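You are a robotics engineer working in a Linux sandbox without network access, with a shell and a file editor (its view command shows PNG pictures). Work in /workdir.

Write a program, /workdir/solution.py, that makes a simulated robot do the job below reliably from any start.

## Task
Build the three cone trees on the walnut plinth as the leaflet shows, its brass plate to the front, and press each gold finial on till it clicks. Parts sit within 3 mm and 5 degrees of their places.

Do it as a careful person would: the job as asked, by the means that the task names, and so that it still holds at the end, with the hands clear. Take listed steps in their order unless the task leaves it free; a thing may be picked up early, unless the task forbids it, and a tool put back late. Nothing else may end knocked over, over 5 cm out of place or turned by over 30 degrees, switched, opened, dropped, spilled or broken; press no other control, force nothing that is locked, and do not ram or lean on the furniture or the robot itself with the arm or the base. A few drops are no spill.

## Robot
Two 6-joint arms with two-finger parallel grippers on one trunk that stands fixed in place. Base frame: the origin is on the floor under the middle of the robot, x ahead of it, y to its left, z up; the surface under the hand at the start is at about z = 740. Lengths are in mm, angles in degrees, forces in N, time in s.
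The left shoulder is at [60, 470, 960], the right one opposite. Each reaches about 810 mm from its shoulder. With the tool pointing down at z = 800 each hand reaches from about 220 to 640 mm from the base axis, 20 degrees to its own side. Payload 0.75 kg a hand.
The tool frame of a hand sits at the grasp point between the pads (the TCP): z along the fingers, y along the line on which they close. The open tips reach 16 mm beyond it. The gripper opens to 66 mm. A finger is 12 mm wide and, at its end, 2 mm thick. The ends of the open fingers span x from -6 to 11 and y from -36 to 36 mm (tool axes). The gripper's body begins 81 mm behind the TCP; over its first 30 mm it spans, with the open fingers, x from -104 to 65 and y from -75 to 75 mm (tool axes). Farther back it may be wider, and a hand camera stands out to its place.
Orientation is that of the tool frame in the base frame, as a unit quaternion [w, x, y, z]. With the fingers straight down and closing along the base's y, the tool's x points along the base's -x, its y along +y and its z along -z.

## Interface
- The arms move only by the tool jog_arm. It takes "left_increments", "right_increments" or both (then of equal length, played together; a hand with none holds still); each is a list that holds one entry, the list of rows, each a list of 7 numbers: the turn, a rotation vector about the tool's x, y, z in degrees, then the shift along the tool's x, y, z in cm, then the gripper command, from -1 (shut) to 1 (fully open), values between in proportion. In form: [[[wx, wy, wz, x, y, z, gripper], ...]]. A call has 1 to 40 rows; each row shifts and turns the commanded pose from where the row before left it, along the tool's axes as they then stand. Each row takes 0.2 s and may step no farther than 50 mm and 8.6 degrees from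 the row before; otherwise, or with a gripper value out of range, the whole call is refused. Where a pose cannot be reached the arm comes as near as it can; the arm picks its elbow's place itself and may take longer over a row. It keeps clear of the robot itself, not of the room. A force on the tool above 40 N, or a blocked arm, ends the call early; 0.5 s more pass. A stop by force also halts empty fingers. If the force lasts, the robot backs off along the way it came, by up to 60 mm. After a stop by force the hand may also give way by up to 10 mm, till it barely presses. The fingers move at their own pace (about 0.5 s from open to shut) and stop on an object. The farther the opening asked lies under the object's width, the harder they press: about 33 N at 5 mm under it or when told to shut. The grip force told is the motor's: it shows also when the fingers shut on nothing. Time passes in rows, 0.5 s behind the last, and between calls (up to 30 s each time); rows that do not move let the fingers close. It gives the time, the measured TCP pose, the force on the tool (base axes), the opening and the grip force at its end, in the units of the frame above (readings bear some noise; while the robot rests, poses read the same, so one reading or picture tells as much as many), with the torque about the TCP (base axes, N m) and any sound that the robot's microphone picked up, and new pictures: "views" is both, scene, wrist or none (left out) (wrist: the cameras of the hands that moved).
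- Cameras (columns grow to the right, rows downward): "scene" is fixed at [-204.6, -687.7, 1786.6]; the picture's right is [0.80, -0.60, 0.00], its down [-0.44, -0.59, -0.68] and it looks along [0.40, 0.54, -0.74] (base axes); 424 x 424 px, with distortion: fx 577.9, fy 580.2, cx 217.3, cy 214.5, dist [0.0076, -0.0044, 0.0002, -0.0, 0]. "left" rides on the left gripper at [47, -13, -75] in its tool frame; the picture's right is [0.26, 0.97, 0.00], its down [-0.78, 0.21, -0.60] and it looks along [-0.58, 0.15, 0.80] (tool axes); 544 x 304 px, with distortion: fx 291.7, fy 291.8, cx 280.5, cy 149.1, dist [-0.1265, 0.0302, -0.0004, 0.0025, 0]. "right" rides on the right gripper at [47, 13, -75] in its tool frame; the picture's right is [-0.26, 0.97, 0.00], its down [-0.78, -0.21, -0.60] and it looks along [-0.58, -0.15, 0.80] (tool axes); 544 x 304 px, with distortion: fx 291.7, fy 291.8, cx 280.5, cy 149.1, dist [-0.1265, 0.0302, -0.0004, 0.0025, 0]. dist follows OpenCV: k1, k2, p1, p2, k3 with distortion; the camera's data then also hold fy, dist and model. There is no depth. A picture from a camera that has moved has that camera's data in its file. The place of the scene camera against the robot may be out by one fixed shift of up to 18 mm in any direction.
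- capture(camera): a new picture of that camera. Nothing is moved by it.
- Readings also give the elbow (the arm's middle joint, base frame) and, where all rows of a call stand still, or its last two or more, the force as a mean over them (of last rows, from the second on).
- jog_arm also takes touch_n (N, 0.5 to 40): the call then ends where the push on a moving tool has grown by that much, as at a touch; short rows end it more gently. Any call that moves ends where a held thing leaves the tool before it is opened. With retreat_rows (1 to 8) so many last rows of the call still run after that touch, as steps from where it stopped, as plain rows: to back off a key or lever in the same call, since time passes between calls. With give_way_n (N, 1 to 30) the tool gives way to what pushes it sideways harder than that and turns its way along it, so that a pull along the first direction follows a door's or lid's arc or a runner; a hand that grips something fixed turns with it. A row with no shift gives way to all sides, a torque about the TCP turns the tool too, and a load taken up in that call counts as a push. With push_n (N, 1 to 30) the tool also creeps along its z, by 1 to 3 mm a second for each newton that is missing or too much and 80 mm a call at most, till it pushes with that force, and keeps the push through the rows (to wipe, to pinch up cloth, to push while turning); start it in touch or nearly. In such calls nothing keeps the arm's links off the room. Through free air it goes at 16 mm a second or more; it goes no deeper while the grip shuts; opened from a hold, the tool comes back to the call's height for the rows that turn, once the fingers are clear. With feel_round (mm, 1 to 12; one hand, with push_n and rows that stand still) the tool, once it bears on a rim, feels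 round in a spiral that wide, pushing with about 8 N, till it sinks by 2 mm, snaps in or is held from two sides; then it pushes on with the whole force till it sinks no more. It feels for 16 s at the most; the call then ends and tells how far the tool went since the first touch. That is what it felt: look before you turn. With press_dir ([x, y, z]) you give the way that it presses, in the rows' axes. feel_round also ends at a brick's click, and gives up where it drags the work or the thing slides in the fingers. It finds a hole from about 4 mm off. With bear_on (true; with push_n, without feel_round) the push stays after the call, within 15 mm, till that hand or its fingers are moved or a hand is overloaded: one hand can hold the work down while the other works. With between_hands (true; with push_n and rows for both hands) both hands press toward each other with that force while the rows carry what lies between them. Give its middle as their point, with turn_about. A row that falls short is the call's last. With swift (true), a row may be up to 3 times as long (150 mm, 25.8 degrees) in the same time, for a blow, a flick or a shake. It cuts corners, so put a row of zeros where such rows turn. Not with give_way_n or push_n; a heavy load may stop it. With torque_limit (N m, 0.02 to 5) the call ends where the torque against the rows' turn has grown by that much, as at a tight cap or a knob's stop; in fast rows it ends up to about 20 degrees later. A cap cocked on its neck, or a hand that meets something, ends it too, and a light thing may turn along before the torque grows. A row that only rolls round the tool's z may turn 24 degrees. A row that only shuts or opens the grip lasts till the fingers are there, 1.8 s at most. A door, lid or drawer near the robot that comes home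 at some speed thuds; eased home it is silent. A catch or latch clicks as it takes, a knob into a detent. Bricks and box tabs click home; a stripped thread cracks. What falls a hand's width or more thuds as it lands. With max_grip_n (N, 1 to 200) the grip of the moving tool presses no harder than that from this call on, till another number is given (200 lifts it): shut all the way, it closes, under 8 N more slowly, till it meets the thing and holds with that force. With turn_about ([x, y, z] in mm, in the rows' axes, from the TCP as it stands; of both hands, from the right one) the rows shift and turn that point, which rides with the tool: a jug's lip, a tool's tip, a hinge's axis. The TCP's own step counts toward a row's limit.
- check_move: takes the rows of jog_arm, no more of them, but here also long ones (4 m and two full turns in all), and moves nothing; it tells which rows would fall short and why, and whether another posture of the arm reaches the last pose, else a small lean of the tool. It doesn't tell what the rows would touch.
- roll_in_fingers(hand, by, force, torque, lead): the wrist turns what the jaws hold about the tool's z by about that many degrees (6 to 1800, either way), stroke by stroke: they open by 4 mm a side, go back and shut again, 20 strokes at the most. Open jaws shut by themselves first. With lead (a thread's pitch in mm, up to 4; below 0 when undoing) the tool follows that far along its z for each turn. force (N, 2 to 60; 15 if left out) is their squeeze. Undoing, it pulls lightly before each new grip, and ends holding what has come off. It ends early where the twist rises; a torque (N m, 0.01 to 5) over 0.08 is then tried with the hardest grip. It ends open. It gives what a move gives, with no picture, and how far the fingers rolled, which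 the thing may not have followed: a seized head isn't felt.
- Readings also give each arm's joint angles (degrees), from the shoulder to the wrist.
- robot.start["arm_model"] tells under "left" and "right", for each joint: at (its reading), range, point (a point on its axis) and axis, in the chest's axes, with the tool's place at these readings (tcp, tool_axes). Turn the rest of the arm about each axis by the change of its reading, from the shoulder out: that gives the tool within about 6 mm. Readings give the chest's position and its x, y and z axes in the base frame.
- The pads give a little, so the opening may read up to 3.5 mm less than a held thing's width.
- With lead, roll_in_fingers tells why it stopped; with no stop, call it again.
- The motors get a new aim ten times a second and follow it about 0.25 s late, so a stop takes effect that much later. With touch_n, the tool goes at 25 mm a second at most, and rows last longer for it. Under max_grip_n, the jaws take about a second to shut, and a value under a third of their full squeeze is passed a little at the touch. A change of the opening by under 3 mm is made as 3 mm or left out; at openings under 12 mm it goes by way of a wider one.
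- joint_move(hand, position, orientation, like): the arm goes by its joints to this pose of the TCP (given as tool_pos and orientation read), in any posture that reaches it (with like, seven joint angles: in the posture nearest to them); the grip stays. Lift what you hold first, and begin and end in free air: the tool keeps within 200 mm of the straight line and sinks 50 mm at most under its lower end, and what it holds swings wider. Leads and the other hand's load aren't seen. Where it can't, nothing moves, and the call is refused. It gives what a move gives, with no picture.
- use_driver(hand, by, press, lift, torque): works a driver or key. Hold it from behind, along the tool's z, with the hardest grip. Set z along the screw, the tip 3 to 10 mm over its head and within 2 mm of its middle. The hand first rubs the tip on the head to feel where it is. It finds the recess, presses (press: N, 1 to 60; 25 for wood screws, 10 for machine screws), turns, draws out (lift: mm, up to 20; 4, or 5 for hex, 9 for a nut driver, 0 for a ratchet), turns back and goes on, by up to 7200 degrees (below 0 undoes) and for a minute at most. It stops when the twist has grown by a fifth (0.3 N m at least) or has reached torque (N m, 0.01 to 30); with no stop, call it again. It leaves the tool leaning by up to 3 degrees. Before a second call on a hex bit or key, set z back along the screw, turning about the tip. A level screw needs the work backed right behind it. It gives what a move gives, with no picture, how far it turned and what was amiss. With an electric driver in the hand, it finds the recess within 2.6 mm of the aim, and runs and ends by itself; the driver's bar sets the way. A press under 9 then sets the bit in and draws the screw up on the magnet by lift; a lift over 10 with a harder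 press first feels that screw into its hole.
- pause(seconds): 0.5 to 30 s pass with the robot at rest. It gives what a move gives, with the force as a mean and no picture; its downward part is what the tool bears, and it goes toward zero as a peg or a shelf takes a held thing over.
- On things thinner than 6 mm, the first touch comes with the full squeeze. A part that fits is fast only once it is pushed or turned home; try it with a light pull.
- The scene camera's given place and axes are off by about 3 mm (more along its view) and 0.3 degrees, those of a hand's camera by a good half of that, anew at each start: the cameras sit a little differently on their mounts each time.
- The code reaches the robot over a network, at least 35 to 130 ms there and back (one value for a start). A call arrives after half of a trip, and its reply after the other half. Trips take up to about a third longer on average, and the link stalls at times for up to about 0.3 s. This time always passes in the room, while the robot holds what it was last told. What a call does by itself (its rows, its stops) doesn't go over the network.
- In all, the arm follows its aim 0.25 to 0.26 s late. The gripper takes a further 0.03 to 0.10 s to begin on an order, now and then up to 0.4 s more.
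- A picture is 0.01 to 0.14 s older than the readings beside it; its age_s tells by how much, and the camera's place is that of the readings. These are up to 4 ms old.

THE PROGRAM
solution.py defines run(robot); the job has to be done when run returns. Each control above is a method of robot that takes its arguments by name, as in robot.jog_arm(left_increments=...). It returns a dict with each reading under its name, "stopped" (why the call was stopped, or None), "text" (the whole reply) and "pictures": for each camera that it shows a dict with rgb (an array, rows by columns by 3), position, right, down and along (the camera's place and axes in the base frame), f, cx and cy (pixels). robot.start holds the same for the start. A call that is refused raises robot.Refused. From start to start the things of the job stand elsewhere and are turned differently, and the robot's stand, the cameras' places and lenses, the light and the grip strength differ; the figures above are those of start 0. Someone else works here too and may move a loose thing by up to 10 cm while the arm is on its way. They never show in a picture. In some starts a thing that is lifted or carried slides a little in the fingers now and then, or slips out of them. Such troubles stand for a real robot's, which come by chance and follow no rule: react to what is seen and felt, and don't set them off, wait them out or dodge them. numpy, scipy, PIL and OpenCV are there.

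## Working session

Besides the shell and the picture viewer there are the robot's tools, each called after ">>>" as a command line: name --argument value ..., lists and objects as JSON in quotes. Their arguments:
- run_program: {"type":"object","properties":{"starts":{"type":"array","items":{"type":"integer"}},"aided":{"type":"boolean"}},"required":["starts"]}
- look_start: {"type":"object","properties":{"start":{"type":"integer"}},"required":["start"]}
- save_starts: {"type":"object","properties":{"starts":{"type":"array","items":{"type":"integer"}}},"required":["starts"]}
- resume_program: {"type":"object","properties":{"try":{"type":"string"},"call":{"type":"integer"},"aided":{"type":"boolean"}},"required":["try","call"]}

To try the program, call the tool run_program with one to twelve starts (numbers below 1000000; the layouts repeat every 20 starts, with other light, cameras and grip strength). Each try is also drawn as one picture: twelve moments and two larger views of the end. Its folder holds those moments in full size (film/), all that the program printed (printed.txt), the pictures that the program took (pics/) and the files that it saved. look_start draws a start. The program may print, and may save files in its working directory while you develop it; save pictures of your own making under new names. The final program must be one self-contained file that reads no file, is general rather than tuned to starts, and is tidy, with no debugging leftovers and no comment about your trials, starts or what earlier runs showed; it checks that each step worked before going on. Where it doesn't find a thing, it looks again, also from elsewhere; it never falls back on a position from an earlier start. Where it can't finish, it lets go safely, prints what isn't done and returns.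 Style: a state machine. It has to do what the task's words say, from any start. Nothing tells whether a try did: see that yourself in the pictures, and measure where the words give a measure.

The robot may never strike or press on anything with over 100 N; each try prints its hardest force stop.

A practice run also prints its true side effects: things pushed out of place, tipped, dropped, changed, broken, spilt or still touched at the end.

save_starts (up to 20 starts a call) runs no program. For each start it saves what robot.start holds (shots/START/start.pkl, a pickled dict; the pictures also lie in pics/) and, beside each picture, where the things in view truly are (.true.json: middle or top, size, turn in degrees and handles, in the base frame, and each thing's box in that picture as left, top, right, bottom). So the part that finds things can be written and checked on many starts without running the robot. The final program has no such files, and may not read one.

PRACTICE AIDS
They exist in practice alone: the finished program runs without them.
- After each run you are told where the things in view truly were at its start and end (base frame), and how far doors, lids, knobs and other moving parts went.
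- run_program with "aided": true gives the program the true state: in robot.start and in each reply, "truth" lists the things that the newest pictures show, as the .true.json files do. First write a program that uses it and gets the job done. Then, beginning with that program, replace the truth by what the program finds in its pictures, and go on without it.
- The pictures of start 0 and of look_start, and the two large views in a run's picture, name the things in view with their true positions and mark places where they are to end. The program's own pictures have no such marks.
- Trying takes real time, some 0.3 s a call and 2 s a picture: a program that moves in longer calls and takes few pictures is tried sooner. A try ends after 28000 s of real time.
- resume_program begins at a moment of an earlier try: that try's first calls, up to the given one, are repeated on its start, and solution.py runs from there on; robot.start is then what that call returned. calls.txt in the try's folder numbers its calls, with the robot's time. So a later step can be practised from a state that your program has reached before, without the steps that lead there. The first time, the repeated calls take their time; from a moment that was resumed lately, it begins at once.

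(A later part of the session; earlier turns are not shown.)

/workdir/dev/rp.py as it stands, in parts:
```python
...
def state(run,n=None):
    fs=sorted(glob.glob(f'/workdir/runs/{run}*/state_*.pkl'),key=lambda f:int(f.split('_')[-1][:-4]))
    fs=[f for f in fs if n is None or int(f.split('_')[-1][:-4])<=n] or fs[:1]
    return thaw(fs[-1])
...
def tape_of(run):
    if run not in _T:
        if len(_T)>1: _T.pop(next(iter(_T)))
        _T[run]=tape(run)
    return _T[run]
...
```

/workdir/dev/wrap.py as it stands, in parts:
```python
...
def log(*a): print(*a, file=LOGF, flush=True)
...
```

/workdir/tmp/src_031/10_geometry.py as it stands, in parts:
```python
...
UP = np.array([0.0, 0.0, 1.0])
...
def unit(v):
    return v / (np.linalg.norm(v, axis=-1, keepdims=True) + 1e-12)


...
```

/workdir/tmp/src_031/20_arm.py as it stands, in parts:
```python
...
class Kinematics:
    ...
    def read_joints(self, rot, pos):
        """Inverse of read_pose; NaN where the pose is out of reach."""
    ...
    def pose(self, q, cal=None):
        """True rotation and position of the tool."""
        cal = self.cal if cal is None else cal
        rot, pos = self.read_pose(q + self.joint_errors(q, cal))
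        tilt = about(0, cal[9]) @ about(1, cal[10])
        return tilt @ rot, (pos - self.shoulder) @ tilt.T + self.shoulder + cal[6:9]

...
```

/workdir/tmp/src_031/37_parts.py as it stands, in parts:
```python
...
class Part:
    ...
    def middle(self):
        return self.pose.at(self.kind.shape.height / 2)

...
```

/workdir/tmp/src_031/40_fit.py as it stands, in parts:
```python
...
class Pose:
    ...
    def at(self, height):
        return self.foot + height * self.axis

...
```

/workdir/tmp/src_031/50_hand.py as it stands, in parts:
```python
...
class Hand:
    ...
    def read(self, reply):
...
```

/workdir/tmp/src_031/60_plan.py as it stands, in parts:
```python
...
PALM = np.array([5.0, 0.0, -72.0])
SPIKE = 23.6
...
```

```bash
cd /workdir; paste -s -d' \n' runs/033_start106/log.txt | cut -c1-200 | tail -120
```

```text
      push 6 z 942.1 [-2.3  1.1  0.1] [-3.5  4.1 14.2] 65.9 CLICKED
CIRCLE 1.5 270       push 6 z 942.2 [-3.2  1.4  0.1] [-6.4  6.5 11.1] 65.9
CLICKED CIRCLE 1.5 315
      push 6 z 942.2 [-3.7  0.5  0. ] [-6.4  7.3  9.6] 65.9 CLICKED
CIRCLE 1.5 360       push 6 z 942.2 [-4.  -0.5 -0. ] [-1.2  1.2 11.4] 65.9
CLICKED CIRCLE 1.5 405
      push 6 z 942.1 [-3.6 -1.6 -0.1] [ 2.4 -4.  13.6] 65.9 CLICKED
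CIRCLE 1.5 450       push 6 z 942.1 [-2.5 -2.  -0. ] [ 3.5 -4.3 13.7] 65.9
CLICKED CIRCLE 1.5 495
      push 6 z 942.1 [-1.4 -1.7 -0. ] [ 5.4 -6.  15.3] 65.9 CLICKED
CIRCLE 1.5 540       push 6 z 942.1 [-1.2 -1.  -0.1] [ 3.9 -3.5 15.7] 65.9
CLICKED CIRCLE 1.5 585
      push 6 z 941.8 [-1.9 -0.6 -0.3] [ 4.2 -3.1 16.5] 65.9 CLICKED
CIRCLE 1.5 630       push 6 z 941.8 [-3.1 -0.3 -0. ] [-2.8  3.3 14.8] 65.9
CLICKED CIRCLE 1.5 675
      push 6 z 941.9 [-4.  -0.7  0.1] [-5.2  5.3 12.3] 65.9 CLICKED
CIRCLE 3 0       push 6 z 942.0 [-5.  -0.3  0.2] [-7.1  6.6  9.8] 65.9
CLICKED CIRCLE 3 45
      push 6 z 942.0 [-3.5 -2.  -0. ] [-0.5 -0.6 11.6] 65.9 CLICKED
CIRCLE 3 90       push 6 z 941.9 [-1.8 -2.7 -0.2] [ 6.8 -8.1 18.2] 65.9
CLICKED CIRCLE 3 135
      push 6 z 941.9 [-0.6 -0.4 -0. ] [ 7.7 -6.2 17.6] 65.9 CLICKED
CIRCLE 3 180       push 6 z 942.1 [-1.   0.4  0.2] [ 6.  -6.2 16. ] 65.9
CLICKED CIRCLE 3 225
      push 6 z 942.1 [-2.4  2.1  0. ] [-5.4  7.3  9.9] 65.9 CLICKED
CIRCLE 3 270       push 6 z 942.2 [-2.9  1.1  0.1] [-7.4  7.9  9.8] 65.9
CLICKED CIRCLE 3 315
      push 6 z 942.2 [-4.6 -0.  -0. ] [-8.1  7.4 11.2] 65.9 CLICKED
CIRCLE 3 360       push 6 z 941.9 [-4.4 -1.5 -0.3] [-5.5  5.  11.8] 65.9
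CLICKED CIRCLE 3 405
      push 6 z 942.1 [-2.4 -2.6  0.2] [ 5.8 -5.5 15.1] 65.9 CLICKED
CIRCLE 3 450       push 6 z 942.0 [-1.6 -2.4 -0.2] [ 6.6 -6.3 17.9] 65.9
CLICKED CIRCLE 3 495
      push 6 z 942.0 [-0.3 -0.8 -0. ] [ 5.9 -3.8 16.8] 65.9 CLICKED
CIRCLE 3 540       push 6 z 942.1 [-0.7  0.3  0.1] [ 2.2 -1.2 15.9] 65.9
CLICKED CIRCLE 3 585
      push 6 z 942.1 [-2.4  1.6 -0. ] [ 0.2  0.5 14.5] 65.9 CLICKED
CIRCLE 3 630       push 6 z 942.0 [-3.9  1.3 -0.1] [-7.5  7.5 10. ] 65.9
CLICKED CIRCLE 3 675
      push 6 z 942.1 [-5.3 -0.3  0. ] [-7.2  6.8 10.5] 65.9 CLICKED
CIRCLE 4.5 0       push 6 z 942.0 [-4.4  0.1 -0. ] [-5.5  5.6 11.6] 65.9
CLICKED CIRCLE 4.5 45
      push 6 z 941.9 [-3.  -1.9 -0.1] [ 6.4 -7.4 16.6] 65.9 CLICKED
CIRCLE 4.5 90       push 6 z 941.9 [-1.9 -0.8 -0.1] [ 7.2 -6.9 16.8] 65.9
CLICKED CIRCLE 4.5 135
      push 6 z 941.9 [-0.4  1.  -0. ] [ 6.6 -7.  17.2] 65.9 CLICKED
CIRCLE 4.5 180       push 6 z 941.9 [-2.1  2.  -0. ] [ 1.7 -0.1 15. ] 65.9
CLICKED CIRCLE 4.5 225
      push 6 z 942.0 [-2.9  2.1  0.1] [-7.8  8.   9.7] 65.9 CLICKED
CIRCLE 4.5 270       push 6 z 942.0 [-3.5  0.6  0. ] [-6.5  7.5  9.3] 65.9
CLICKED CIRCLE 4.5 315
      push 6 z 942.1 [-4.4 -0.4  0.1] [-7.   6.2 10.4] 65.9 CLICKED
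CIRCLE 4.5 360       push 6 z 942.1 [-3.6 -1.9 -0. ] [ 0.6 -1.6 12.3] 65.9
CLICKED CIRCLE 4.5 405
      push 6 z 941.9 [-2.2 -3.9 -0.2] [ 8.2 -7.4 16.4] 65.9 CLICKED
CIRCLE 4.5 450       push 6 z 941.9 [-2.3 -1.9 -0.1] [ 7.2 -7.  16.4] 65.9
CLICKED CIRCLE 4.5 495
      push 6 z 942.1 [-1.2 -1.6  0.2] [ 7.4 -6.4 17.7] 65.9 CLICKED
CIRCLE 4.5 540       push 6 z 941.9 [-1.9 -0.  -0.2] [ 4.3 -4.8 15.1] 65.9
CLICKED CIRCLE 4.5 585
      push 6 z 941.9 [-2.9  0.8  0. ] [-7.1  7.2 10.1] 65.9 CLICKED
CIRCLE 4.5 630       push 6 z 941.9 [-4.3 -0.  -0. ] [-7.1  6.6 11.6] 65.9
CLICKED CIRCLE 4.5 675
      push 6 z 941.9 [-5.1 -1.4 -0. ] [-7.3  6.9 10.1] 65.9 CLICKED
SPIN 5       push 6 z 942.0 [-1.8 -3.7  0.1] [ 7.  -7.4 16.9] 65.9
SPIN 10       push 6 z 941.9 [-2.8 -2.8 -0.1] [ 5.8 -7.2 16.2] 65.9
SPIN 5       push 6 z 941.9 [-2.7 -1.8 -0.1] [ 4.5 -5.9 15.9] 65.9
SPIN 0       push 6 z 941.9 [-2.1 -1.5  0. ] [ 0.7 -1.8 14.9] 65.9
SPIN -5       push 6 z 941.9 [-2.  -1.7 -0. ] [ 4.8 -6.2 17.1] 65.9
SPIN -10       push 6 z 941.8 [-1.4 -1.9 -0.1] [ 2.2 -3.2 15.8] 65.9
SPIN -5       push 6 z 941.8 [-1.7 -1.8 -0. ] [ 5.  -5.3 16.6] 65.9
SPIN 0       push 6 z 941.9 [-2.6 -1.8  0.1] [ 4.3 -4.9 16. ] 65.9
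SPIN 5       push 6 z 941.9 [-3.  -1.9 -0. ] [ 3.  -3.7 14.9] 65.9
SPIN 10       push 6 z 941.9 [-3.5 -2.2  0. ] [-4.2  3.9 11.9] 65.9
SPIN 5       push 6 z 942.2 [-3.1 -1.5  0.2] [-1.9  1.9 11.2] 65.9
SPIN 0       push 6 z 942.1 [-2.5 -1.9 -0.1] [ 3.1 -3.5 13.4] 65.9
SPIN -5       push 6 z 942.1 [-2.4 -1.3 -0.1] [-0.6  0.3 11.6] 65.9
SPIN -10       push 6 z 941.9 [-1.6 -1.6 -0.2] [ 4.5 -5.2 16.2] 65.9
SPIN -5       push 6 z 941.8 [-1.9 -1.7 -0. ] [ 5.6 -4.8 15.4] 65.9
SPIN 0       push 6 z 941.9 [-2.4 -1.7  0. ] [-1.7  1.4 13.2] 65.9
CYCLE 0       push 0 z 942.0 [-2.4 -1.7  0.1] [-3.3  3.9  8.1] 65.9
CYCLE 0       push 4 z 942.0 [-2.  -1.4 -0. ] [-3.8  4.  11.7] 65.9
CYCLE 0       push 8 z 942.0 [-2.1 -1.4  0. ] [ 2.1 -2.3 12.4] 65.9
CYCLE 0       push 4 z 942.0 [-2.2 -1.5 -0. ] [-3.9  3.5  9.6] 65.9
CYCLE 1       push 0 z 942.0 [-2.3 -1.4  0. ] [-5.   4.2  9.4] 65.9
CYCLE 1       push 4 z 941.8 [-1.6 -1.4 -0.1] [ 3.8 -3.8 14. ] 65.9
CYCLE 1       push 8 z 942.1 [-2.  -1.2  0.2] [ 2.5 -2.8 16.6] 65.9
CYCLE 1       push 4 z 941.8 [-2.4 -0.3 -0.3] [-0.4  0.3 10.9] 65.9
CYCLE 2       push 0 z 942.0 [-2.5 -0.2  0.2] [-5.9  6.2  6.2] 65.9
CYCLE 2       push 4 z 941.8 [-2.2 -0.9 -0.1] [ 0.4 -1.6 13.6] 65.9
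CYCLE 2       push 8 z 941.8 [-2.6 -0.7 -0. ] [ 7.4 -6.  17.6] 65.9
CYCLE 2       push 4 z 942.1 [-2.3 -0.3  0.3] [ 4.6 -3.3 14. ] 65.9
CYCLE 3       push 0 z 942.2 [-2.5  0.1  0.1] [-2.5  2.3  8.8] 65.9
CYCLE 3       push 4 z 942.2 [-2.1 -0.4  0. ] [ 5.2 -5.  12.5] 65.9
CYCLE 3       push 8 z 942.1 [-2.5 -0.1 -0.2] [ 5.5 -5.1 16.9] 65.9
CYCLE 3       push 4 z 942.1 [-3.  0. -0.] [-5.   4.1  9.8] 65.9
CYCLE 4       push 0 z 942.4 [-2.5 -0.3  0.3] [-1.   1.3  6.4] 65.9
CYCLE 4       push 4 z 942.0 [-2.5 -0.5 -0.4] [-3.8  3.9  7.1] 65.9
CYCLE 4       push 8 z 941.8 [-2.5 -0.5 -0.2] [-3.8  3.3 11. ] 65.9
CYCLE 4       push 4 z 941.9 [-2.8 -0.5  0.1] [-4.3  4.3  9.5] 65.9
CYCLE 5       push 0 z 942.4 [-2.4 -0.9  0.5] [ 4.1 -3.2  9.4] 65.9
CYCLE 5       push 4 z 942.3 [-2.2 -1.2 -0.1] [-0.1 -0.9  9.7] 65.9
CYCLE 5       push 8 z 942.1 [-2.2 -1.1 -0.3] [ 5.8 -5.6 17.6] 65.9
CYCLE 5       push 4 z 942.3 [-2.6 -0.7  0.2] [-1.5  1.1 10. ] 65.9
CYCLE 6       push 0 z 942.3 [-2.7 -0.7 -0. ] [-3.8  4.   8.5] 65.9
CYCLE 6       push 4 z 942.2 [-2.4 -0.5 -0.1] [ 3.9 -2.4 10.8] 65.9
CYCLE 6       push 8 z 942.1 [-2.3 -0.6 -0.1] [ 1.2 -1.  14.9] 65.9
CYCLE 6       push 4 z 942.2 [-2.4 -0.8  0.1] [ 0.8 -0.9 12.8] 65.9
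CYCLE 7       push 0 z 942.2 [-2.4 -0.5 -0. ] [-0.1 -0.1 10.6] 65.9
CYCLE 7       push 4 z 941.9 [-2.2 -0.5 -0.2] [-1.4  0.7 12.2] 65.9
CYCLE 7       push 8 z 941.9 [-2.3 -0.8 -0. ] [ 4.3 -3.7 15.7] 65.9
CYCLE 7       push 4 z 942.0 [-2.5 -0.8  0.1] [-1.5  2.4 12.2] 65.9
CYCLE 8       push 0 z 942.2 [-2.7 -0.4  0.2] [-6.6  6.7  5.1] 65.9
CYCLE 8       push 4 z 941.9 [-2.4 -1.5 -0.3] [ 2.  -1.4 12.7] 65.9
CYCLE 8       push 8 z 934.6 [-3.5  0.1 -7.4] [ 6.9 -6.6 12.5] 65.9
CYCLE 8       push 4 z 934.6 [-3.5 -0.   0. ] [-5.9  6.1  7.9] 65.9
CYCLE 9       push 0 z 934.4 [-2.6 -0.8 -0.1] [ 0.  -0.1  8. ] 65.9
CYCLE 9       push 4 z 934.1 [-2.5 -1.5 -0.3] [ 4.5 -3.3 13.2] 65.9
CYCLE 9       push 8 z 934.0 [-2.7 -1.5 -0.1] [ 7.3 -8.1 17.8] 65.9
CYCLE 9       push 4 z 934.4 [-3.1 -0.7  0.4] [ 2.1 -2.2 11.2] 65.9
```

```bash
cd /workdir && head -30 runs/033_start106/log.txt | cut -c1-200; grep -c thud runs/033_start106/log.txt; nproc; uptime
```

```text
[828 t0 c0] choose
   == left press finial [412.9 100.6 914.6] tilt 0 -> 2 None lean 0 q [ 45.1  33.6  64.1   5.2  83.4 -32.7]
      go right 1 [ -4.2 -27.1 114.9  -0.4  94.1   0.1] miss [-0.1 -1.3 -1.6]
      go left 2 [ 45.5  34.6  61.5   4.4  86.3 -32.1] miss [ -0.5   1.6 -10. ]
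   fit real_run d [ 0.6 -0.8  0.2] foot [413.4  99.7 914.8] tilt 0.5 sup 0.71 T[407.0, 94.0, 929.0] 0
      push 2 z 943.5 [ 1.3 -0.9 -0.2] [ 3.4 -2.5  9. ] 65.9
      push 4 z 943.0 [ 0.5  0.3 -0.6] [-0.6  1.2 12.1] 65.9
      push 6 z 942.6 [ 0.3 -0.  -0.4] [ 6.4 -5.6 15.9] 65.9
CIRCLE 1.5 0
      push 6 z 942.3 [-1.3  0.1 -0.3] [ 2.5 -2.  12.9] 65.9
CIRCLE 1.5 45
      !! 840 None ['heard: snap']
      push 6 z 941.9 [-0.9 -0.9 -0.4] [ 7.4 -7.7 17.2] 65.9
CLICKED
CIRCLE 1.5 90
      push 6 z 941.9 [-0.9 -0.7 -0.1] [ 7.3 -7.  17.1] 65.9
CLICKED
CIRCLE 1.5 135
      push 6 z 942.0 [-1.1  0.1  0.1] [ 7.4 -6.7 17. ] 65.9
CLICKED
CIRCLE 1.5 180
      push 6 z 942.0 [-0.9  1.  -0. ] [ 6.5 -4.9 15.7] 65.9
CLICKED
CIRCLE 1.5 225
      push 6 z 942.1 [-2.3  1.1  0.1] [-3.5  4.1 14.2] 65.9
CLICKED
CIRCLE 1.5 270
      push 6 z 942.2 [-3.2  1.4  0.1] [-6.4  6.5 11.1] 65.9
CLICKED
CIRCLE 1.5 315
0
2
 12:31:39 up  6:28,  0 users,  load average: 0.00, 0.00, 0.00
```

```bash
cd /workdir && cat > dev/t60.py <<'EOF'
exec(open('/workdir/dev/rp.py').read())
import sys
np.set_printoptions(precision=2,suppress=True,linewidth=200)
T=tape_of(sys.argv[1]); y0=float(sys.argv[4])
for n in range(int(sys.argv[2]),int(sys.argv[3])):
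    name,a,r=T[n]
    if name!='capture':
        k=[k for k in a if 'incr' in k][0]; h=k.split('_')[0]
        print(n,h,r['t'],r[h+'_tool_pos'],r[h+'_force'],r['stopped'],[l for l in r['text'].splitlines() if 'heard' in l])
    else:
        print(n,[(t['name'].split()[-1],t['centre'],t['yaw'],t['tilt']) for t in r['truth'] if abs(t['centre'][1]-y0)<30])
EOF
grep -n "== left press" runs/031_start100/log.txt; python3 dev/t60.py 031_start100 800 826 $(grep "== left press" runs/031_start100/log.txt | sed 's/.*finial \[ *//' | awk '{print $2}'); grep -B8 -A3 thud runs/026_start45/log.txt | cut -c1-250
```

```text
484:   == left press finial [353.2  96.6 914.9] tilt 1 -> 2 None lean 1 q [ 51.4  25.4  78.    2.9  75.9 -86.7]
800 right 1084.9 [347.6, 89.9, 936.1] [-0.4, -1.2, 2.6] None []
801 right 1085.9 [347.9, 89.6, 935.4] [1.5, 9.5, 1.8] None []
802 right 1088.1 [347.7, 89.8, 934.9] [-2.0, -8.9, -0.7] None []
803 right 1090.1 [296.0, 78.1, 968.8] [2.3, 14.3, -1.4] None []
804 [('rod', [354.0, 95.0, 838.0], -63.0, 0), ('disc', [354.0, 95.0, 818.0], 22.0, 0), ('cone', [353.0, 93.0, 861.0], -66.0, 0), ('spool', [354.0, 94.0, 791.0], 141.0, 0), ('collar', [353.0, 93.0, 863.0], -144.0, 0), ('finial', [354.0, 94.0, 929.0], 84.0, 0)]
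805 right 1096.2 [279.6, -481.2, 1066.9] [8.1, 0.6, 3.0] None []
806 left 1101.9 [351.9, 91.0, 942.6] [-6.9, 10.5, -1.9] None []
807 left 1102.8 [351.6, 90.6, 942.6] [-6.9, 8.6, -1.3] None []
808 [('rod', [354.0, 95.0, 838.0], -63.0, 0), ('disc', [354.0, 95.0, 818.0], 22.0, 0), ('cone', [353.0, 93.0, 861.0], -66.0, 0), ('spool', [354.0, 94.0, 791.0], 141.0, 0), ('collar', [353.0, 93.0, 863.0], -144.0, 0), ('finial', [354.0, 94.0, 929.0], 84.0, 0)]
809 left 1104.8 [347.2, 90.1, 876.7] [1.9, -1.5, 3.5] None []
810 left 1105.5 [347.6, 89.1, 872.0] [1.4, -0.3, 3.3] None []
811 left 1106.3 [348.0, 89.0, 869.6] [2.2, -1.6, 3.9] None []
812 left 1107.1 [346.4, 89.5, 866.6] [2.6, -1.7, 3.8] None []
813 left 1107.9 [345.5, 90.0, 862.9] [1.2, -0.3, 8.8] None []
814 left 1108.7 [346.0, 88.8, 862.4] [2.4, -1.7, 11.4] None []
815 left 1109.5 [345.6, 88.1, 862.2] [-1.8, 1.4, 14.7] None []
816 left 1110.2 [345.4, 88.1, 861.9] [-1.4, 0.1, 14.2] None ['heard: thud']
817 left 1111.1 [344.6, 87.1, 862.2] [0.0, -0.5, 18.8] None []
818 left 1111.9 [345.2, 88.3, 860.9] [0.3, -1.6, 17.2] None ['heard: snap']
819 left 1113.3 [345.0, 88.3, 861.4] [1.5, -0.3, 5.0] None []
820 left 1114.7 [343.9, 89.1, 872.3] [0.0, 0.9, -5.6] None []
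821 left 1116.9 [346.9, 90.2, 950.0] [0.2, 0.4, -5.5] None []
822 [('rod', [353.0, 93.0, 838.0], -57.0, 2), ('disc', [353.0, 93.0, 818.0], 21.0, 0), ('cone', [352.0, 92.0, 861.0], -66.0, 0), ('spool', [354.0, 94.0, 791.0], 141.0, 0), ('collar', [352.0, 92.0, 863.0], -145.0, 0), ('finial', [351.0, 91.0, 928.0], 97.0, 2)]
823 left 1123.4 [282.4, 476.1, 1067.8] [7.9, -0.4, 2.3] None []
824 right 1128.1 [351.2, -44.2, 939.3] [-5.2, -8.0, -0.1] None []
825 [('rod', [353.0, 93.0, 838.0], -57.0, 2), ('disc', [353.0, 93.0, 818.0], 21.0, 0), ('cone', [352.0, 92.0, 861.0], -66.0, 0), ('spool', [354.0, 94.0, 791.0], 141.0, 0), ('collar', [352.0, 92.0, 863.0], -145.0, 0), ('finial', [351.0, 91.0, 928.0], 97.0, 2)]
      go right 1 [ -5.8   7.8  79.5  -0.5  93.5 -99.8] miss [-0.6 -1.3 -1.8]
      go right 1 [   9.3  -35.   132.9  -23.    76.3 -104.9] miss [-0.1  0.4  0.8]
      go right 1 [ -2.3 -26.1 113.3  -1.2  93.9  -2.1] miss [ 0.8 -0.4  1.3]
   stock 3 [('finia', 268, -328, 746, 0), ('finia', 448, -327, 746, 0), ('finia', 339, -319, 757, 90)] holes [357.2 -62.4 774.3 356.2  42.6 774.3 354.7 147.6 774.6]
[936 t1422 c140] carry
   held 937 [ 4.8 -1.7 13. ] lean 46.8 side 2.1 sup 0.30 open 44.1 mid [ 273.6  478.1 1056.9] T[280.0, 477.0, 1051.0] 46
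   TROUBLE 937 the collar has slipped
[937 t1422 c140] recover
      !! 939 None ['heard: thud']
[939 t1444 c140] survey
      go left 1 [-10.5 -27.9 119.4   1.6 105.5  -0.7] miss [-0.9  0.9 -0.2]
      go left 1 [ 25.4   5.8  86.3   5.3 114.1   8.5] miss [ 2.1 -1.7 -3. ]
--
      go right 1 [ -3.9   8.5  74.8   3.2  97.5 -82.4] miss [ 0.3 -3.7  0.4]
      go right 1 [  2.3 -21.3 120.4 -18.9  77.8 -99.6] miss [-1.4  1.7  1.5]
      go right 1 [ -1.7 -26.3 113.4  -1.6  93.7  -1.6] miss [0.6 0.3 1.2]
   stock 3 [('finia', 268, -328, 746, 0), ('finia', 339, -319, 757, 90), ('finia', 448, -327, 746, 0)] holes [357.2 -62.4 774.3 356.2  42.6 774.3 354.7 147.6 774.6]
[1149 t1810 c193] carry
   held 1150 [ 2.3 -0.3 19.7] lean 39.9 side 0.1 sup 0.47 open 43.3 mid [ 275.9  479.4 1048.2] T[279.0, 476.0, 1048.0] 39
   TROUBLE 1150 the collar has slipped
[1150 t1810 c193] recover
      !! 1152 None ['heard: thud']
[1152 t1828 c193] survey
      go left 1 [ -8.8 -36.8 123.7  -1.2  95.3 -41.7] miss [-0.2 -0.8 -0.1]
      go left 1 [33.2 -2.  94.1 12.3 97.8 51.5] miss [ 1.5 -0.2 -4.3]
```

```bash
cd /workdir && cat > dev/t61.py <<'EOF'
exec(open('/workdir/dev/rp.py').read())
import sys,re
np.set_printoptions(precision=1,suppress=True,linewidth=200)
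for run in sorted(glob.glob('runs/028*')+glob.glob('runs/031*')):
    run=run.split('/')[1]
    L=open(f'runs/{run}/log.txt').read().splitlines()
    T=tape_of(run)
    for i,l in enumerate(L):
        if l.endswith('] press'):
            n0=int(l[1:].split()[0]); n1=int(next(x for x in L[i+1:] if x.startswith('['))[1:].split()[0])
            S=state(run,n0); h=L[i-1].split()[1]; kin=S['hands'][h=='right'].kin
            tree=int(L[i-1].split('->')[1].split()[0]); fin=S['scene'].trees[tree][-1]
            def tru(rng,name):
                for n in rng:
                    if T[n][0]=='capture':
                        for t in T[n][2]['truth']:
                            if name in t['name'] and np.linalg.norm((t['centre']-fin.middle())[:2])<20: return np.array(t['centre'])
                return np.full(3,np.nan)
            b=range(n0+5,n0-5,-1); a=range(n1,min(n1+12,len(T)))
            rad=unit((fin.middle()-kin.shoulder)*[1,1,0]); tan=np.cross(UP,rad)
            f=lambda v: np.array([v@rad,v@tan])
            r=T[n1-3][2]; 
            pts=[]
            for n in range(n0+5,n1-1):
                if T[n][0]!='jog_arm': continue
                r=T[n][2]; w,x,y,z=r[h+'_orientation']; q=kin.read_joints(Rotation.from_quat([x,y,z,w]).as_matrix(),np.array(r[h+'_tool_pos'])); R,p=kin.pose(q)
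                pts.append(f(p+R@PALM-fin.pose.at(SPIKE)))
            print(run,h,tree,'toolx',f(R[:,0]),'fin d',f(tru(a,'finial')-tru(b,'finial')),'rod d',f(tru(a,'rod')-tru(b,'rod')),'cone d',f(tru(a,'cone')-tru(b,'cone')),'spool d',f(tru(a,'spool')-tru(b,'spool')),'| palm',*pts[2:])
EOF
python3 dev/t61.py
```

```text
028_start102 right 0 toolx [-0.2 -1. ] fin d [-0.6 -2.2] rod d [nan nan] cone d [ 0.2 -2.8] spool d [0. 0.] | palm [-0.2  0.6] [-0.9  0.8] [-1.5  0.6] [-1.4  1. ]
028_start102 left 2 toolx [-0.9  0.5] fin d [0. 0.] rod d [0. 0.] cone d [ 0.8 -0.6] spool d [0. 0.] | palm [ 2.1 -0.8] [ 1.3 -3.2] [ 2.6 -3.1] [ 2.1 -3.1] [ 2.2 -3.2] [ 2.  -3.1] [ 2.4 -2.7]
028_start102 right 1 toolx [-0.6  0.8] fin d [ 0.5 -2.2] rod d [-0.1 -1.4] cone d [0. 0.] spool d [nan nan] | palm [-0.5 -1.4] [-0.5 -1.3] [-0.5 -1.7] [-0.5 -1.4]
028_start104 left 1 toolx [-1.   0.2] fin d [ 0.8 -0.6] rod d [0. 0.] cone d [0. 0.] spool d [ 0.8 -0.6] | palm [ 1.4 -0.5] [ 1.  -0.2] [0.8 0.4] [1.3 0.5] [1.2 0.5]
028_start104 right 0 toolx [-1.  -0.3] fin d [nan nan] rod d [0. 0.] cone d [0.8 0.6] spool d [0. 0.] | palm [-1.1 -0.7] [-0.7 -0.8] [-0. -1.] [-0.5 -1. ] [-0.1 -1. ] [-0.1 -1. ] [-0.6 -1. ] [-0.6 -1. ]
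028_start104 left 2 toolx [-0.9  0.5] fin d [nan nan] rod d [ 0.7 -0.7] cone d [ 0.7 -0.7] spool d [0. 0.] | palm [ 0.4 -1.9] [ 0.3 -1.3] [-0.4 -0.8] [ 1.  -0.6] [ 0.4 -0.1] [ 0.1 -0. ] [ 0.3 -0.1] [ 0.  -0.5] [-0.3 -0.3]
028_start116 right 0 toolx [-0.7  0.7] fin d [nan nan] rod d [ 0.6 -0.8] cone d [ 2.6 -1.8] spool d [0.8 0.6] | palm [-2.2 -1.7] [-1.6 -1.7] [-1.7 -2.3] [-1.6 -2.1]
028_start116 left 1 toolx [-0.5 -0.9] fin d [nan nan] rod d [0. 0.] cone d [-0.6 -0.8] spool d [0. 0.] | palm [1.3 0.2] [-0.3 -0.3] [ 0.1 -0.4] [ 0.9 -0.6] [ 0.7 -0.5] [ 1.1 -0.3]
028_start116 left 2 toolx [-0.3  1. ] fin d [-0.6 -2.1] rod d [-1.4 -1.5] cone d [ 0.8 -2.1] spool d [ 0.7 -0.7] | palm [ 0.8 -2.4] [-0.4 -3.8] [-0.6 -3.9] [-0.7 -4.3] [-1.1 -4.3] [-1.  -4.4] [-1.2 -4.9] [-0.9 -5.2] [-1.5 -5.2]
031_start100 right 0 toolx [-0.7 -0.7] fin d [1.2 4.9] rod d [0.9 2. ] cone d [1.  3.5] spool d [nan nan] | palm [-1.1  1.4] [-0.9  1.8] [-1.   2.2] [-0.8  2. ]
031_start100 left 2 toolx [-0.1  1. ] fin d [ 0.5 -4.2] rod d [ 1. -2.] cone d [ 0.2 -1.4] spool d [0. 0.] | palm [ 0.3 -2.2] [-1.1 -2.7] [-1.8 -3. ] [-1.3 -3.5] [-1.2 -4. ] [-1.3 -4.1] [-1.1 -5.3] [-1.3 -4.3] [-1.6 -4.3]
031_start100 right 1 toolx [-0.8 -0.5] fin d [nan nan] rod d [0.8 0.5] cone d [0. 0.] spool d [0. 0.] | palm [-1.8  1. ] [-2.   0.8]
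031_start106 left 2 toolx [-0.8  0.5] fin d [nan nan] rod d [ 3.6 -0.6] cone d [10.7 -3.3] spool d [4.2 1.5] | palm [ 2.5 -0.1] [ 0.5 -1. ] [ 0.5 -1.1] [ 0.2 -1.5]
031_start106 right 1 toolx [-1.  -0.1] fin d [1.6 1.2] rod d [0.8 0.6] cone d [ 2.8 -0.4] spool d [0.8 0.6] | palm [-0.5 -0.2] [-0.7 -0. ] [-0.5 -0.2] [ 0.2 -0.3] [ 0.3 -0.4] [ 0.  -0.5] [-0.  -1.2] [-1.3 -1.5] [-0.8 -1.7]
031_start106 right 0 toolx [-0.4 -0.9] fin d [nan nan] rod d [nan nan] cone d [nan nan] spool d [nan nan] | palm [ 0.2 -0.2] [ 0.4 -0.4] [ 0.2 -0.2] [-0.1 -1.1] [-1.6 -1.3] [-5.3 -1.1]
031_start107 right 0 toolx [-1.  -0.3] fin d [nan nan] rod d [1.7 1.1] cone d [2.5 1.7] spool d [0.3 1.4] | palm [-0.7  0.9] [-1.4  0.9] [-0.7  1.3] [-1.   1.5] [-0.7  1.5]
031_start107 left 2 toolx [-1.   0.1] fin d [-0.1 -1.4] rod d [-0.7 -0.7] cone d [0. 0.] spool d [0. 0.] | palm [-0.4  0.7] [-0.9 -0.2] [-1.8 -0.7] [-0.5 -0.8] [ 0.1 -1.4] [-0.3 -1.4] [-0.4 -1.5]
031_start107 left 1 toolx [-0.7  0.7] fin d [nan nan] rod d [-0.8  0.6] cone d [0. 0.] spool d [0. 0.] | palm [-0.1 -0.5] [-0.6 -2.1] [-1.6 -2.6] [-0.6 -3. ] [-1.1 -2.8] [-1.1 -2.8] [-2.  -2.7] [-2.4 -3.5]
031_start108 left 2 toolx [-1.   0.2] fin d [nan nan] rod d [1.4 0.2] cone d [2. 1.] spool d [ 0.8 -0.6] | palm [ 2.4 -0.5] [ 1.9 -0.4] [ 2.  -0.1] [2.5 0.3] [2.4 0.4]
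031_start108 right 0 toolx [-0.8 -0.6] fin d [ 0.6 -0.8] rod d [0. 0.] cone d [0.8 0.6] spool d [0. 0.] | palm [-1.   0.9] [-0.8  1. ] [-0.8  1.2] [-1.   1.1] [-0.5  1.4] [-2.1  1.1] [-2.5  0.8]
031_start108 right 1 toolx [-0.8 -0.5] fin d [nan nan] rod d [0. 0.] cone d [0. 0.] spool d [0. 0.] | palm [-1.2 -0.2] [-1.1  0.3] [-1.5  0.6]
031_start109 right 0 toolx [-0.8 -0.6] fin d [nan nan] rod d [0. 0.] cone d [0.8 0.6] spool d [0. 0.] | palm [-0.4 -1.4] [-0.7 -1.3] [-0.  -2.1] [-0.2 -2.4]
031_start109 left 1 toolx [-0.4  0.9] fin d [0. 0.] rod d [0. 0.] cone d [ 0.1 -1.4] spool d [0. 0.] | palm [ 1.7 -1.7] [ 1.5 -2.2] [ 1.7 -3.3] [ 2.1 -3.6] [ 1.5 -4.1] [ 1.9 -4.5]
031_start109 left 2 toolx [-0.7 -0.7] fin d [nan nan] rod d [0. 0.] cone d [0. 0.] spool d [0. 0.] | palm [-0.3  0. ] [-1.3  0.1] [-0.5  0. ] [-0.4  0.1] [-0.3 -0. ] [-0.3 -0. ] [-0.2  0.3] [-0.4  0. ] [-0.3 -0. ]
031_start111 right 0 toolx [-0.4 -0.9] fin d [nan nan] rod d [0.3 1.4] cone d [0.3 1.4] spool d [0.8 0.6] | palm [-1.6  0.3] [-1.7  0.7] [-1.6  1.6] [-1.4  1.7] [-1.1  2. ] [-1.   2.4] [-1.  3.] [-1.   3.2] [-1.1  2.8]
031_start111 left 2 toolx [-0.6 -0.8] fin d [0. 0.] rod d [0. 0.] cone d [0.7 0.7] spool d [0. 0.] | palm [-0.8  1.4] [-2.2  0.4] [-2.4  0.7] [-2.2  0.5] [-2.2  0.7] [-2.2  0.5]
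031_start111 left 1 toolx [-0.7 -0.7] fin d [nan nan] rod d [0. 0.] cone d [0.6 0.8] spool d [-0.8  0.6] | palm [-1.3  0.8] [-1.4  0.6] [-1.4  0.8] [-1.3  0.8] [-1.2  1.1] [-0.9  1.7] [-1.6  1.7] [-1.6  1.8]
031_start113 left 2 toolx [-0.7  0.7] fin d [ 2.2 -0.6] rod d [ 0.7 -0.7] cone d [0. 0.] spool d [0. 0.] | palm [1.5 0.1] [1.3 0.2] [0.2 0.8] [0.7 0.7] [0.5 1.1] [0.8 1.1]
031_start113 right 0 toolx [-1.  -0.1] fin d [nan nan] rod d [ 2.8 -0.5] cone d [3.8 1.5] spool d [0.8 0.6] | palm [-0.1 -0.4] [-0.8 -0.7] [-0.9 -1. ] [-0.8 -1.3] [-0.8 -1.2]
031_start113 left 1 toolx [-0.5 -0.9] fin d [nan nan] rod d [-0.3  1.4] cone d [0.6 0.8] spool d [0. 0.] | palm [ 0.8 -0.2] [0.4 0.4] [0.  0.6] [0.5 1.4] [-0.  1.]
031_start114 right 1 toolx [-0.9  0.4] fin d [ 1.4 -0.3] rod d [ 0.5 -0.8] cone d [-0.8 -0.5] spool d [-0.8 -0.5] | palm [-0.8  0.9] [-0.6  0.7] [0.  0.8] [-1.3  0.7] [-1.7  0.6]
031_start114 right 0 toolx [-1.  -0.3] fin d [nan nan] rod d [2.2 0.5] cone d [ 4.2 -0.4] spool d [0.8 0.6] | palm [-0.7 -0.7] [-0.4 -0.5] [-0.8 -0.5] [-0.4 -0.8] [-0.5 -0.5] [-0.5 -0.5] [-0.5 -0.4] [-0.5 -0.5] [-1.4 -0.8] [-1.4 -0.6]
031_start114 left 2 toolx [-0.9  0.4] fin d [nan nan] rod d [1.4 0.2] cone d [2.  0.9] spool d [ 0.8 -0.6] | palm [ 1.9 -0.8] [ 1.9 -2. ] [ 1.5 -1.9] [ 1.5 -2.2] [ 2.7 -2.1] [ 2.4 -1.8]
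```

```bash
cd /workdir && cat src/55_scene.py
```

```text
# ----------------------------------------------------------------------------- the work place

ROBOT_BODY = [Block((0, 0, 810), (352, 1400, 50)), Block((60, 470, 900), (130, 130, 220)),
              Block((60, -470, 900), (130, 130, 220))]


# How far the rod's tip stands out of a cone that is right down, and how high other parts may sit.
PROTRUSION = 12.5
MOST_HEIGHT = {"rod": 4.0, "spool": 4.0, "disc": 4.0, "cone": 1.6, "collar": 6.0, "finial": 8.0}


def measured(shape, guess, views, spread):
    """The pose of a shape that has to be there, pivoted at its top."""
    pose, support = fit_pose(shape, guess, views, spread, shape.height)
    if support < 0.3:
        raise Trouble("the tree was not seen")
    return pose


def tenon_in(cone, views):
    """The pose of the rod's tip that stands out of a cone, and how well the pictures bear it out."""
    guess = Pose(cone.top() + (PROTRUSION - TENON_LENGTH) * UP)
    return fit_pose(TENON, guess, views, (0.9, 0.9, 1.5, 0.5, 0.5, 0), TENON_LENGTH)


def collar_on(cone, views):
    """The pose of a collar on a cone, by the step in whiteness at its upper rim; None if there is none."""
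    heights = np.arange(-54.0, -8)
    points = cone.top() + (10.5 - cone.kind.taper * heights)[:, None, None] * RING + heights[:, None, None] * UP
    whites, counts = np.zeros(len(heights)), np.zeros(len(heights))
    for view in views:
        seen = view.sees(points) & (RING @ unit((view.eye - cone.top()) * [1, 1, 0]) > 0.5)
        whites += (sample(view.light, view.project(points)).min(-1) * seen).sum(1)
        counts += seen.sum(1)
    whites, counts = (np.convolve(sums, np.ones(10), "valid") for sums in (whites, counts))
    bands, enough = whites / np.maximum(counts, 1), counts > 30
    steps = (bands[:-10] - bands[10:]) * enough[:-10] * enough[10:]
    rim = steps.argmax()
    return Pose(cone.top() + (heights[rim + 10] - COLLAR.height) * UP) if steps[rim] > 0.6 * (bands[rim] + 0.01) else None


class Scene:
    """What is known of the table: the plinth with its trees, the loose parts and what else stands there."""

    def __init__(self, holes, plan):
        self.trees = [[], [], []]
        self.clicked = set()
        self.place_plinth(np.array(holes[:3]) * [1, 1, 0] + PLINTH_TOP * UP)
        self.take_stock(plan)

    def place_plinth(self, holes):
        self.holes, across = holes, unit(holes[2] - holes[0])
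        self.plinth = Block(holes[1] - 14 * UP, (98, 328, 28), np.column_stack([np.cross(across, UP), across, UP]))
        for hole, parts in zip(holes, self.trees):
            for part in parts:
                part.pose = Pose(hole + part.kind.seat * UP)

    def see_trees(self, plan):
        """Measures the plinth afresh and, on finished trees, the parts that have play."""
        self.place_plinth(find_plinth(plan, self.plinth))
        for parts in [] if self.wanted() else self.trees:
            for part in parts[3], parts[5]:
                views = nearest_views(plan.views, part.pose.at(part.kind.grip), 8)
                part.pose = measured(part.kind.shape, part.pose, views, (2.2, 2.2, 0.5, 0.2, 0.2, 0))

    def askew(self, limit):
        """The parts, with their trees, that stand farther than that off their holes."""
        return [(tree, part) for tree, parts in enumerate(self.trees) for part in parts
                if np.linalg.norm((part.middle() - self.holes[tree])[:2]) > limit]

    def things(self):
        return [self.plinth, self.rack, self.leaflet] + self.loose + [part for tree in self.trees for part in tree]

    def floor_at(self, points):
        """The height of the table, board or plinth under some points."""
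        over_board, over_plinth = (block.beyond(points)[..., :2].max(-1) < 0 for block in (self.board, self.plinth))
        return np.where(over_plinth, PLINTH_TOP, np.where(over_board, BOARD_TOP, TABLE_TOP))

    def step(self):
        """The leaflet's step that is under way."""
        return min(len(parts) for parts in self.trees)

    def wanted(self):
        """The kinds that this step still calls for, by their trees."""
        step = self.step()
        return {tree: LEAFLET[step][tree] for tree, parts in enumerate(self.trees) if len(parts) == step < len(LEAFLET)}

    def missing(self, role, held=None):
        """The kinds of that role whose parts are not held, built in or known to lie somewhere."""
        kinds = [kind for step in LEAFLET for kind in step if kind.role == role]
        for part in self.things() + [held]:
            same = [kind for kind in kinds if isinstance(part, Part) and kind.name == part.kind.name]
            if same:
                kinds.remove(same[0])
        return kinds

    def take_stock(self, plan, held=None):
        """Finds the loose parts afresh."""
        self.board = find_board(plan)
        self.rack = find_rack(plan, self.plinth)
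        self.leaflet = find_leaflet(plan, self.rack)
        self.loose = []
        self.loose += find_rods(plan, self.rack, self.missing("rod", held))
        for role in ("cone", "spool", "disc", "collar", "finial"):
            kinds = self.missing(role, held)
            for name in dict.fromkeys(kind.name for kind in kinds):
                same = [kind for kind in kinds if kind.name == name]
                self.loose += find_upright(plan, same[0], self.board, self.things(), len(same))
        for role in ("cone", "rod", "spool", "disc", "collar", "finial"):
            for kind in self.missing(role, held):
                self.loose += find_fallen(plan, kind, self.things())

    def way_onto(self, tree):
        """The pose in which a tree's next part belongs, and where its foot meets the tree on the way down."""
        hole, parts = self.holes[tree], self.trees[tree]
        return Pose(hole + LEAFLET[len(parts)][tree].seat * UP), parts[0].top() if parts else hole

    def threaded_on(self, part):
        """The tree that a loose part hangs or stands on, or None."""
        offsets = part.pose.foot - self.holes
        trees = np.flatnonzero(np.hypot(offsets[:, 0], offsets[:, 1]) < 12)
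        return int(trees[0]) if len(trees) and part.stands() else None

    def see_top(self, tree, views):
        """Measures, in close views, where the next part meets a tree: its hole, or its rod's tip."""
        parts, spread = self.trees[tree], (2.5, 2.5, 0.8, 0.8, 0.8, 0)
        if not parts:
            self.holes[tree] = measured(HOLE, Pose(self.holes[tree]), views, spread[:3] + (0, 0, 0)).foot
            return
        rod = parts[0]
        if len(parts) > 3:
            cone = parts[3]
            cone.pose = measured(cone.kind.shape, cone.pose, views, spread)
            tenon, support = tenon_in(cone, views)
            top = tenon.at(TENON_LENGTH) if support > 0.3 else cone.top() + PROTRUSION * UP
        else:
            guess = Pose(rod.top() - ROD_TOP.height * rod.pose.axis, rod.pose.axis)
            top = measured(ROD_TOP, guess, views, spread).at(ROD_TOP.height)
        aside = (top - self.holes[tree]) * [1, 1, 0]
        self.holes[tree] += unit(aside) * max(np.linalg.norm(aside) - 4.5, 0)
        axis = unit(top - self.holes[tree] + 11 * UP)
        rod.pose = Pose(top - rod.kind.shape.height * axis, axis)

    def places_on(self, tree, kind):
        """The poses in which a part may have come to rest on a tree: in its place, or caught on the rod's shoulder."""
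        seat, entry = self.way_onto(tree)
        return [seat] + [Pose(entry - TENON_LENGTH * UP)] * (kind.role in ("spool", "disc"))

    def see_placed(self, tree, kind, views):
        """The part of that kind, if close views show it on a tree."""
        if kind.role == "collar":
            pose = collar_on(self.trees[tree][3], views)
            return pose and Part(kind, pose)
        spread, pivot = ((1, 1, 1, 1, 1, 0), 11) if kind.role == "rod" else ((2, 2, 2.5, 2, 2, 0), kind.grip)
        for guess in self.places_on(tree, kind):
            pose, support = fit_pose(kind.shape, guess, views, spread, pivot)
            if support > 0.33:
                return Part(kind, pose)
        return None

    def sits(self, tree, part, views):
        """Whether a part that was seen on a tree is right down and upright."""
        role = part.kind.role
        height = part.pose.foot[2] - self.way_onto(tree)[0].foot[2]
        if role == "cone":
            tenon, support = tenon_in(part, views)
            height = part.top()[2] + PROTRUSION - tenon.at(TENON_LENGTH)[2] if support > 0.35 else height - 2
        return height < MOST_HEIGHT[role] and angle_between(part.pose.axis, UP) < (12 if role == "finial" else 6)


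def gaps(points, things):
    """The distance of points from the nearest of some things, up to FAR."""
    flat = points.reshape(-1, 3)
    x, y, z = np.ascontiguousarray(flat.T)
    gap = np.full(len(flat), FAR)
    for thing in things:
        low, high = thing.bounds()
        near = np.flatnonzero((z < high[2] + FAR) & (y > low[1] - FAR) & (y < high[1] + FAR))
        near = near[(x[near] > low[0] - FAR) & (x[near] < high[0] + FAR)]
        if len(near):
            gap[near] = np.minimum(gap[near], thing.distance(flat[near]))
    return gap.reshape(points.shape[:-1])


def arm_blocks(kin, q):
    """Boxes round an arm's hand and forearm."""
    elbow, wrist, fore, _ = kin.chain(q)
    rot, pos = kin.pose(q)
    return [Block(pos + rot @ [-22, 0, -115], (180, 150, 264), rot), Block((elbow + wrist) / 2, (100, 100, 400), fore)]


class Space:
    """How much room one hand has among the things, at a given opening and with its load."""

    def __init__(self, kin, things, opening, load=None):
        self.kin, self.things = kin, things
        self.fingers, self.body = gripper_points(round(opening), kin.side)
        if load is not None:
            self.fingers = np.vstack([self.fingers, load.surface()])

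    def measure(self, q):
        """For each posture the least gap to any thing, and the lowest point of fingers and load."""
        rot, pos = self.kin.pose(q)
        elbow, wrist, _, _ = self.kin.chain(q)
        fingers, body = (points @ np.swapaxes(rot, 1, 2) + pos[:, None] for points in (self.fingers, self.body))
        forearm = wrist[:, None] + np.linspace(0, 0.8, 7)[:, None] * (elbow - wrist)[:, None]
        forearm = (forearm[:, :, None] + 45 * np.vstack([np.eye(3), -np.eye(3)])).reshape(len(q), -1, 3)
        gap = gaps(np.concatenate([fingers, body, forearm], 1), self.things).min(1)
        return np.minimum(gap, body[..., 2].min(1) - BOARD_TOP), fingers[..., 2].min(1)

    def room(self, q):
        gap, lowest = self.measure(q)
        return np.minimum(gap, lowest - BOARD_TOP)

    def along(self, rots, places, floor=BOARD_TOP + 1):
        """For ways of tool poses (way, pose), the joint angles and each way's least gap; -1 if barred."""
        q = self.kin.joints(rots, places)
        fine = ((q > JOINT_LOW + 3) & (q < JOINT_HIGH - 3)).all((1, 2))
        least = np.full(len(q), -1.0)
        if fine.any():
            gap, lowest = (v.reshape(-1, q.shape[1]).min(1) for v in self.measure(q[fine].reshape(-1, 6)))
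            least[fine] = np.where(lowest > floor, gap, -1)
        return q, least

    def route(self, start, goal, margin):
        """Corners of a free way in joint space, or None."""
        ends = np.array([start, goal])
        rots, places = self.kin.pose(ends)
        slack = np.minimum(self.room(ends), margin) - 1.5
        nodes = [ends, self.high_postures()]
        for rot, pos in zip(rots, places):
            inward = unit((self.kin.shoulder - pos) * [1, 1, 0])
            shifts = [up * UP + back * way for up in (0, 50, 110, 190, 270) for way in (-rot[:, 2], inward)
                      for back in (0, 60, 140)]
            nodes.append(self.kin.joints(rot, pos + np.unique(shifts, axis=0)))
        nodes = np.vstack(nodes)
        nodes = np.vstack([ends, nodes[2:][~np.isnan(nodes[2:]).any(1)]])

        def free(q):
            reach = np.linalg.norm(self.kin.pose(q)[1][:, None] - places, axis=-1)
            return self.room(q) >= np.minimum((slack + 0.1 * reach).min(1), margin)

        nodes = nodes[free(nodes) | (np.arange(len(nodes)) < 2)]
        cost = np.linalg.norm((nodes[:, None] - nodes) * JOINT_LEVERS, axis=-1) + 25
        checked = set()
        for _ in range(250):
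            before = dijkstra(cost, indices=1, return_predecessors=True)[1]
            if before[0] < 0:
                return None
            path = [0]
            while path[-1] != 1:
                path.append(before[path[-1]])
            for a, b in zip(path, path[1:]):
                if (a, b) not in checked:
                    t = np.linspace(0, 1, int(cost[a, b] / 12) + 2)[1:-1, None]
                    if not free(nodes[a] + t * (nodes[b] - nodes[a])).all():
                        cost[a, b] = cost[b, a] = 0
                        break
                    checked.add((a, b))
            else:
                return nodes[path[1:]]
        return None

    def high_postures(self):
        azimuth, lean, x, y, z = np.random.default_rng(0).uniform(
            (-30, -10, 230, -480, 1000), (100, 50, 500, 60, 1150), (90, 5)).T
        side = self.kin.side
        return self.kin.joints(attitude(side * azimuth, lean), np.column_stack([x, side * y, z]))
```

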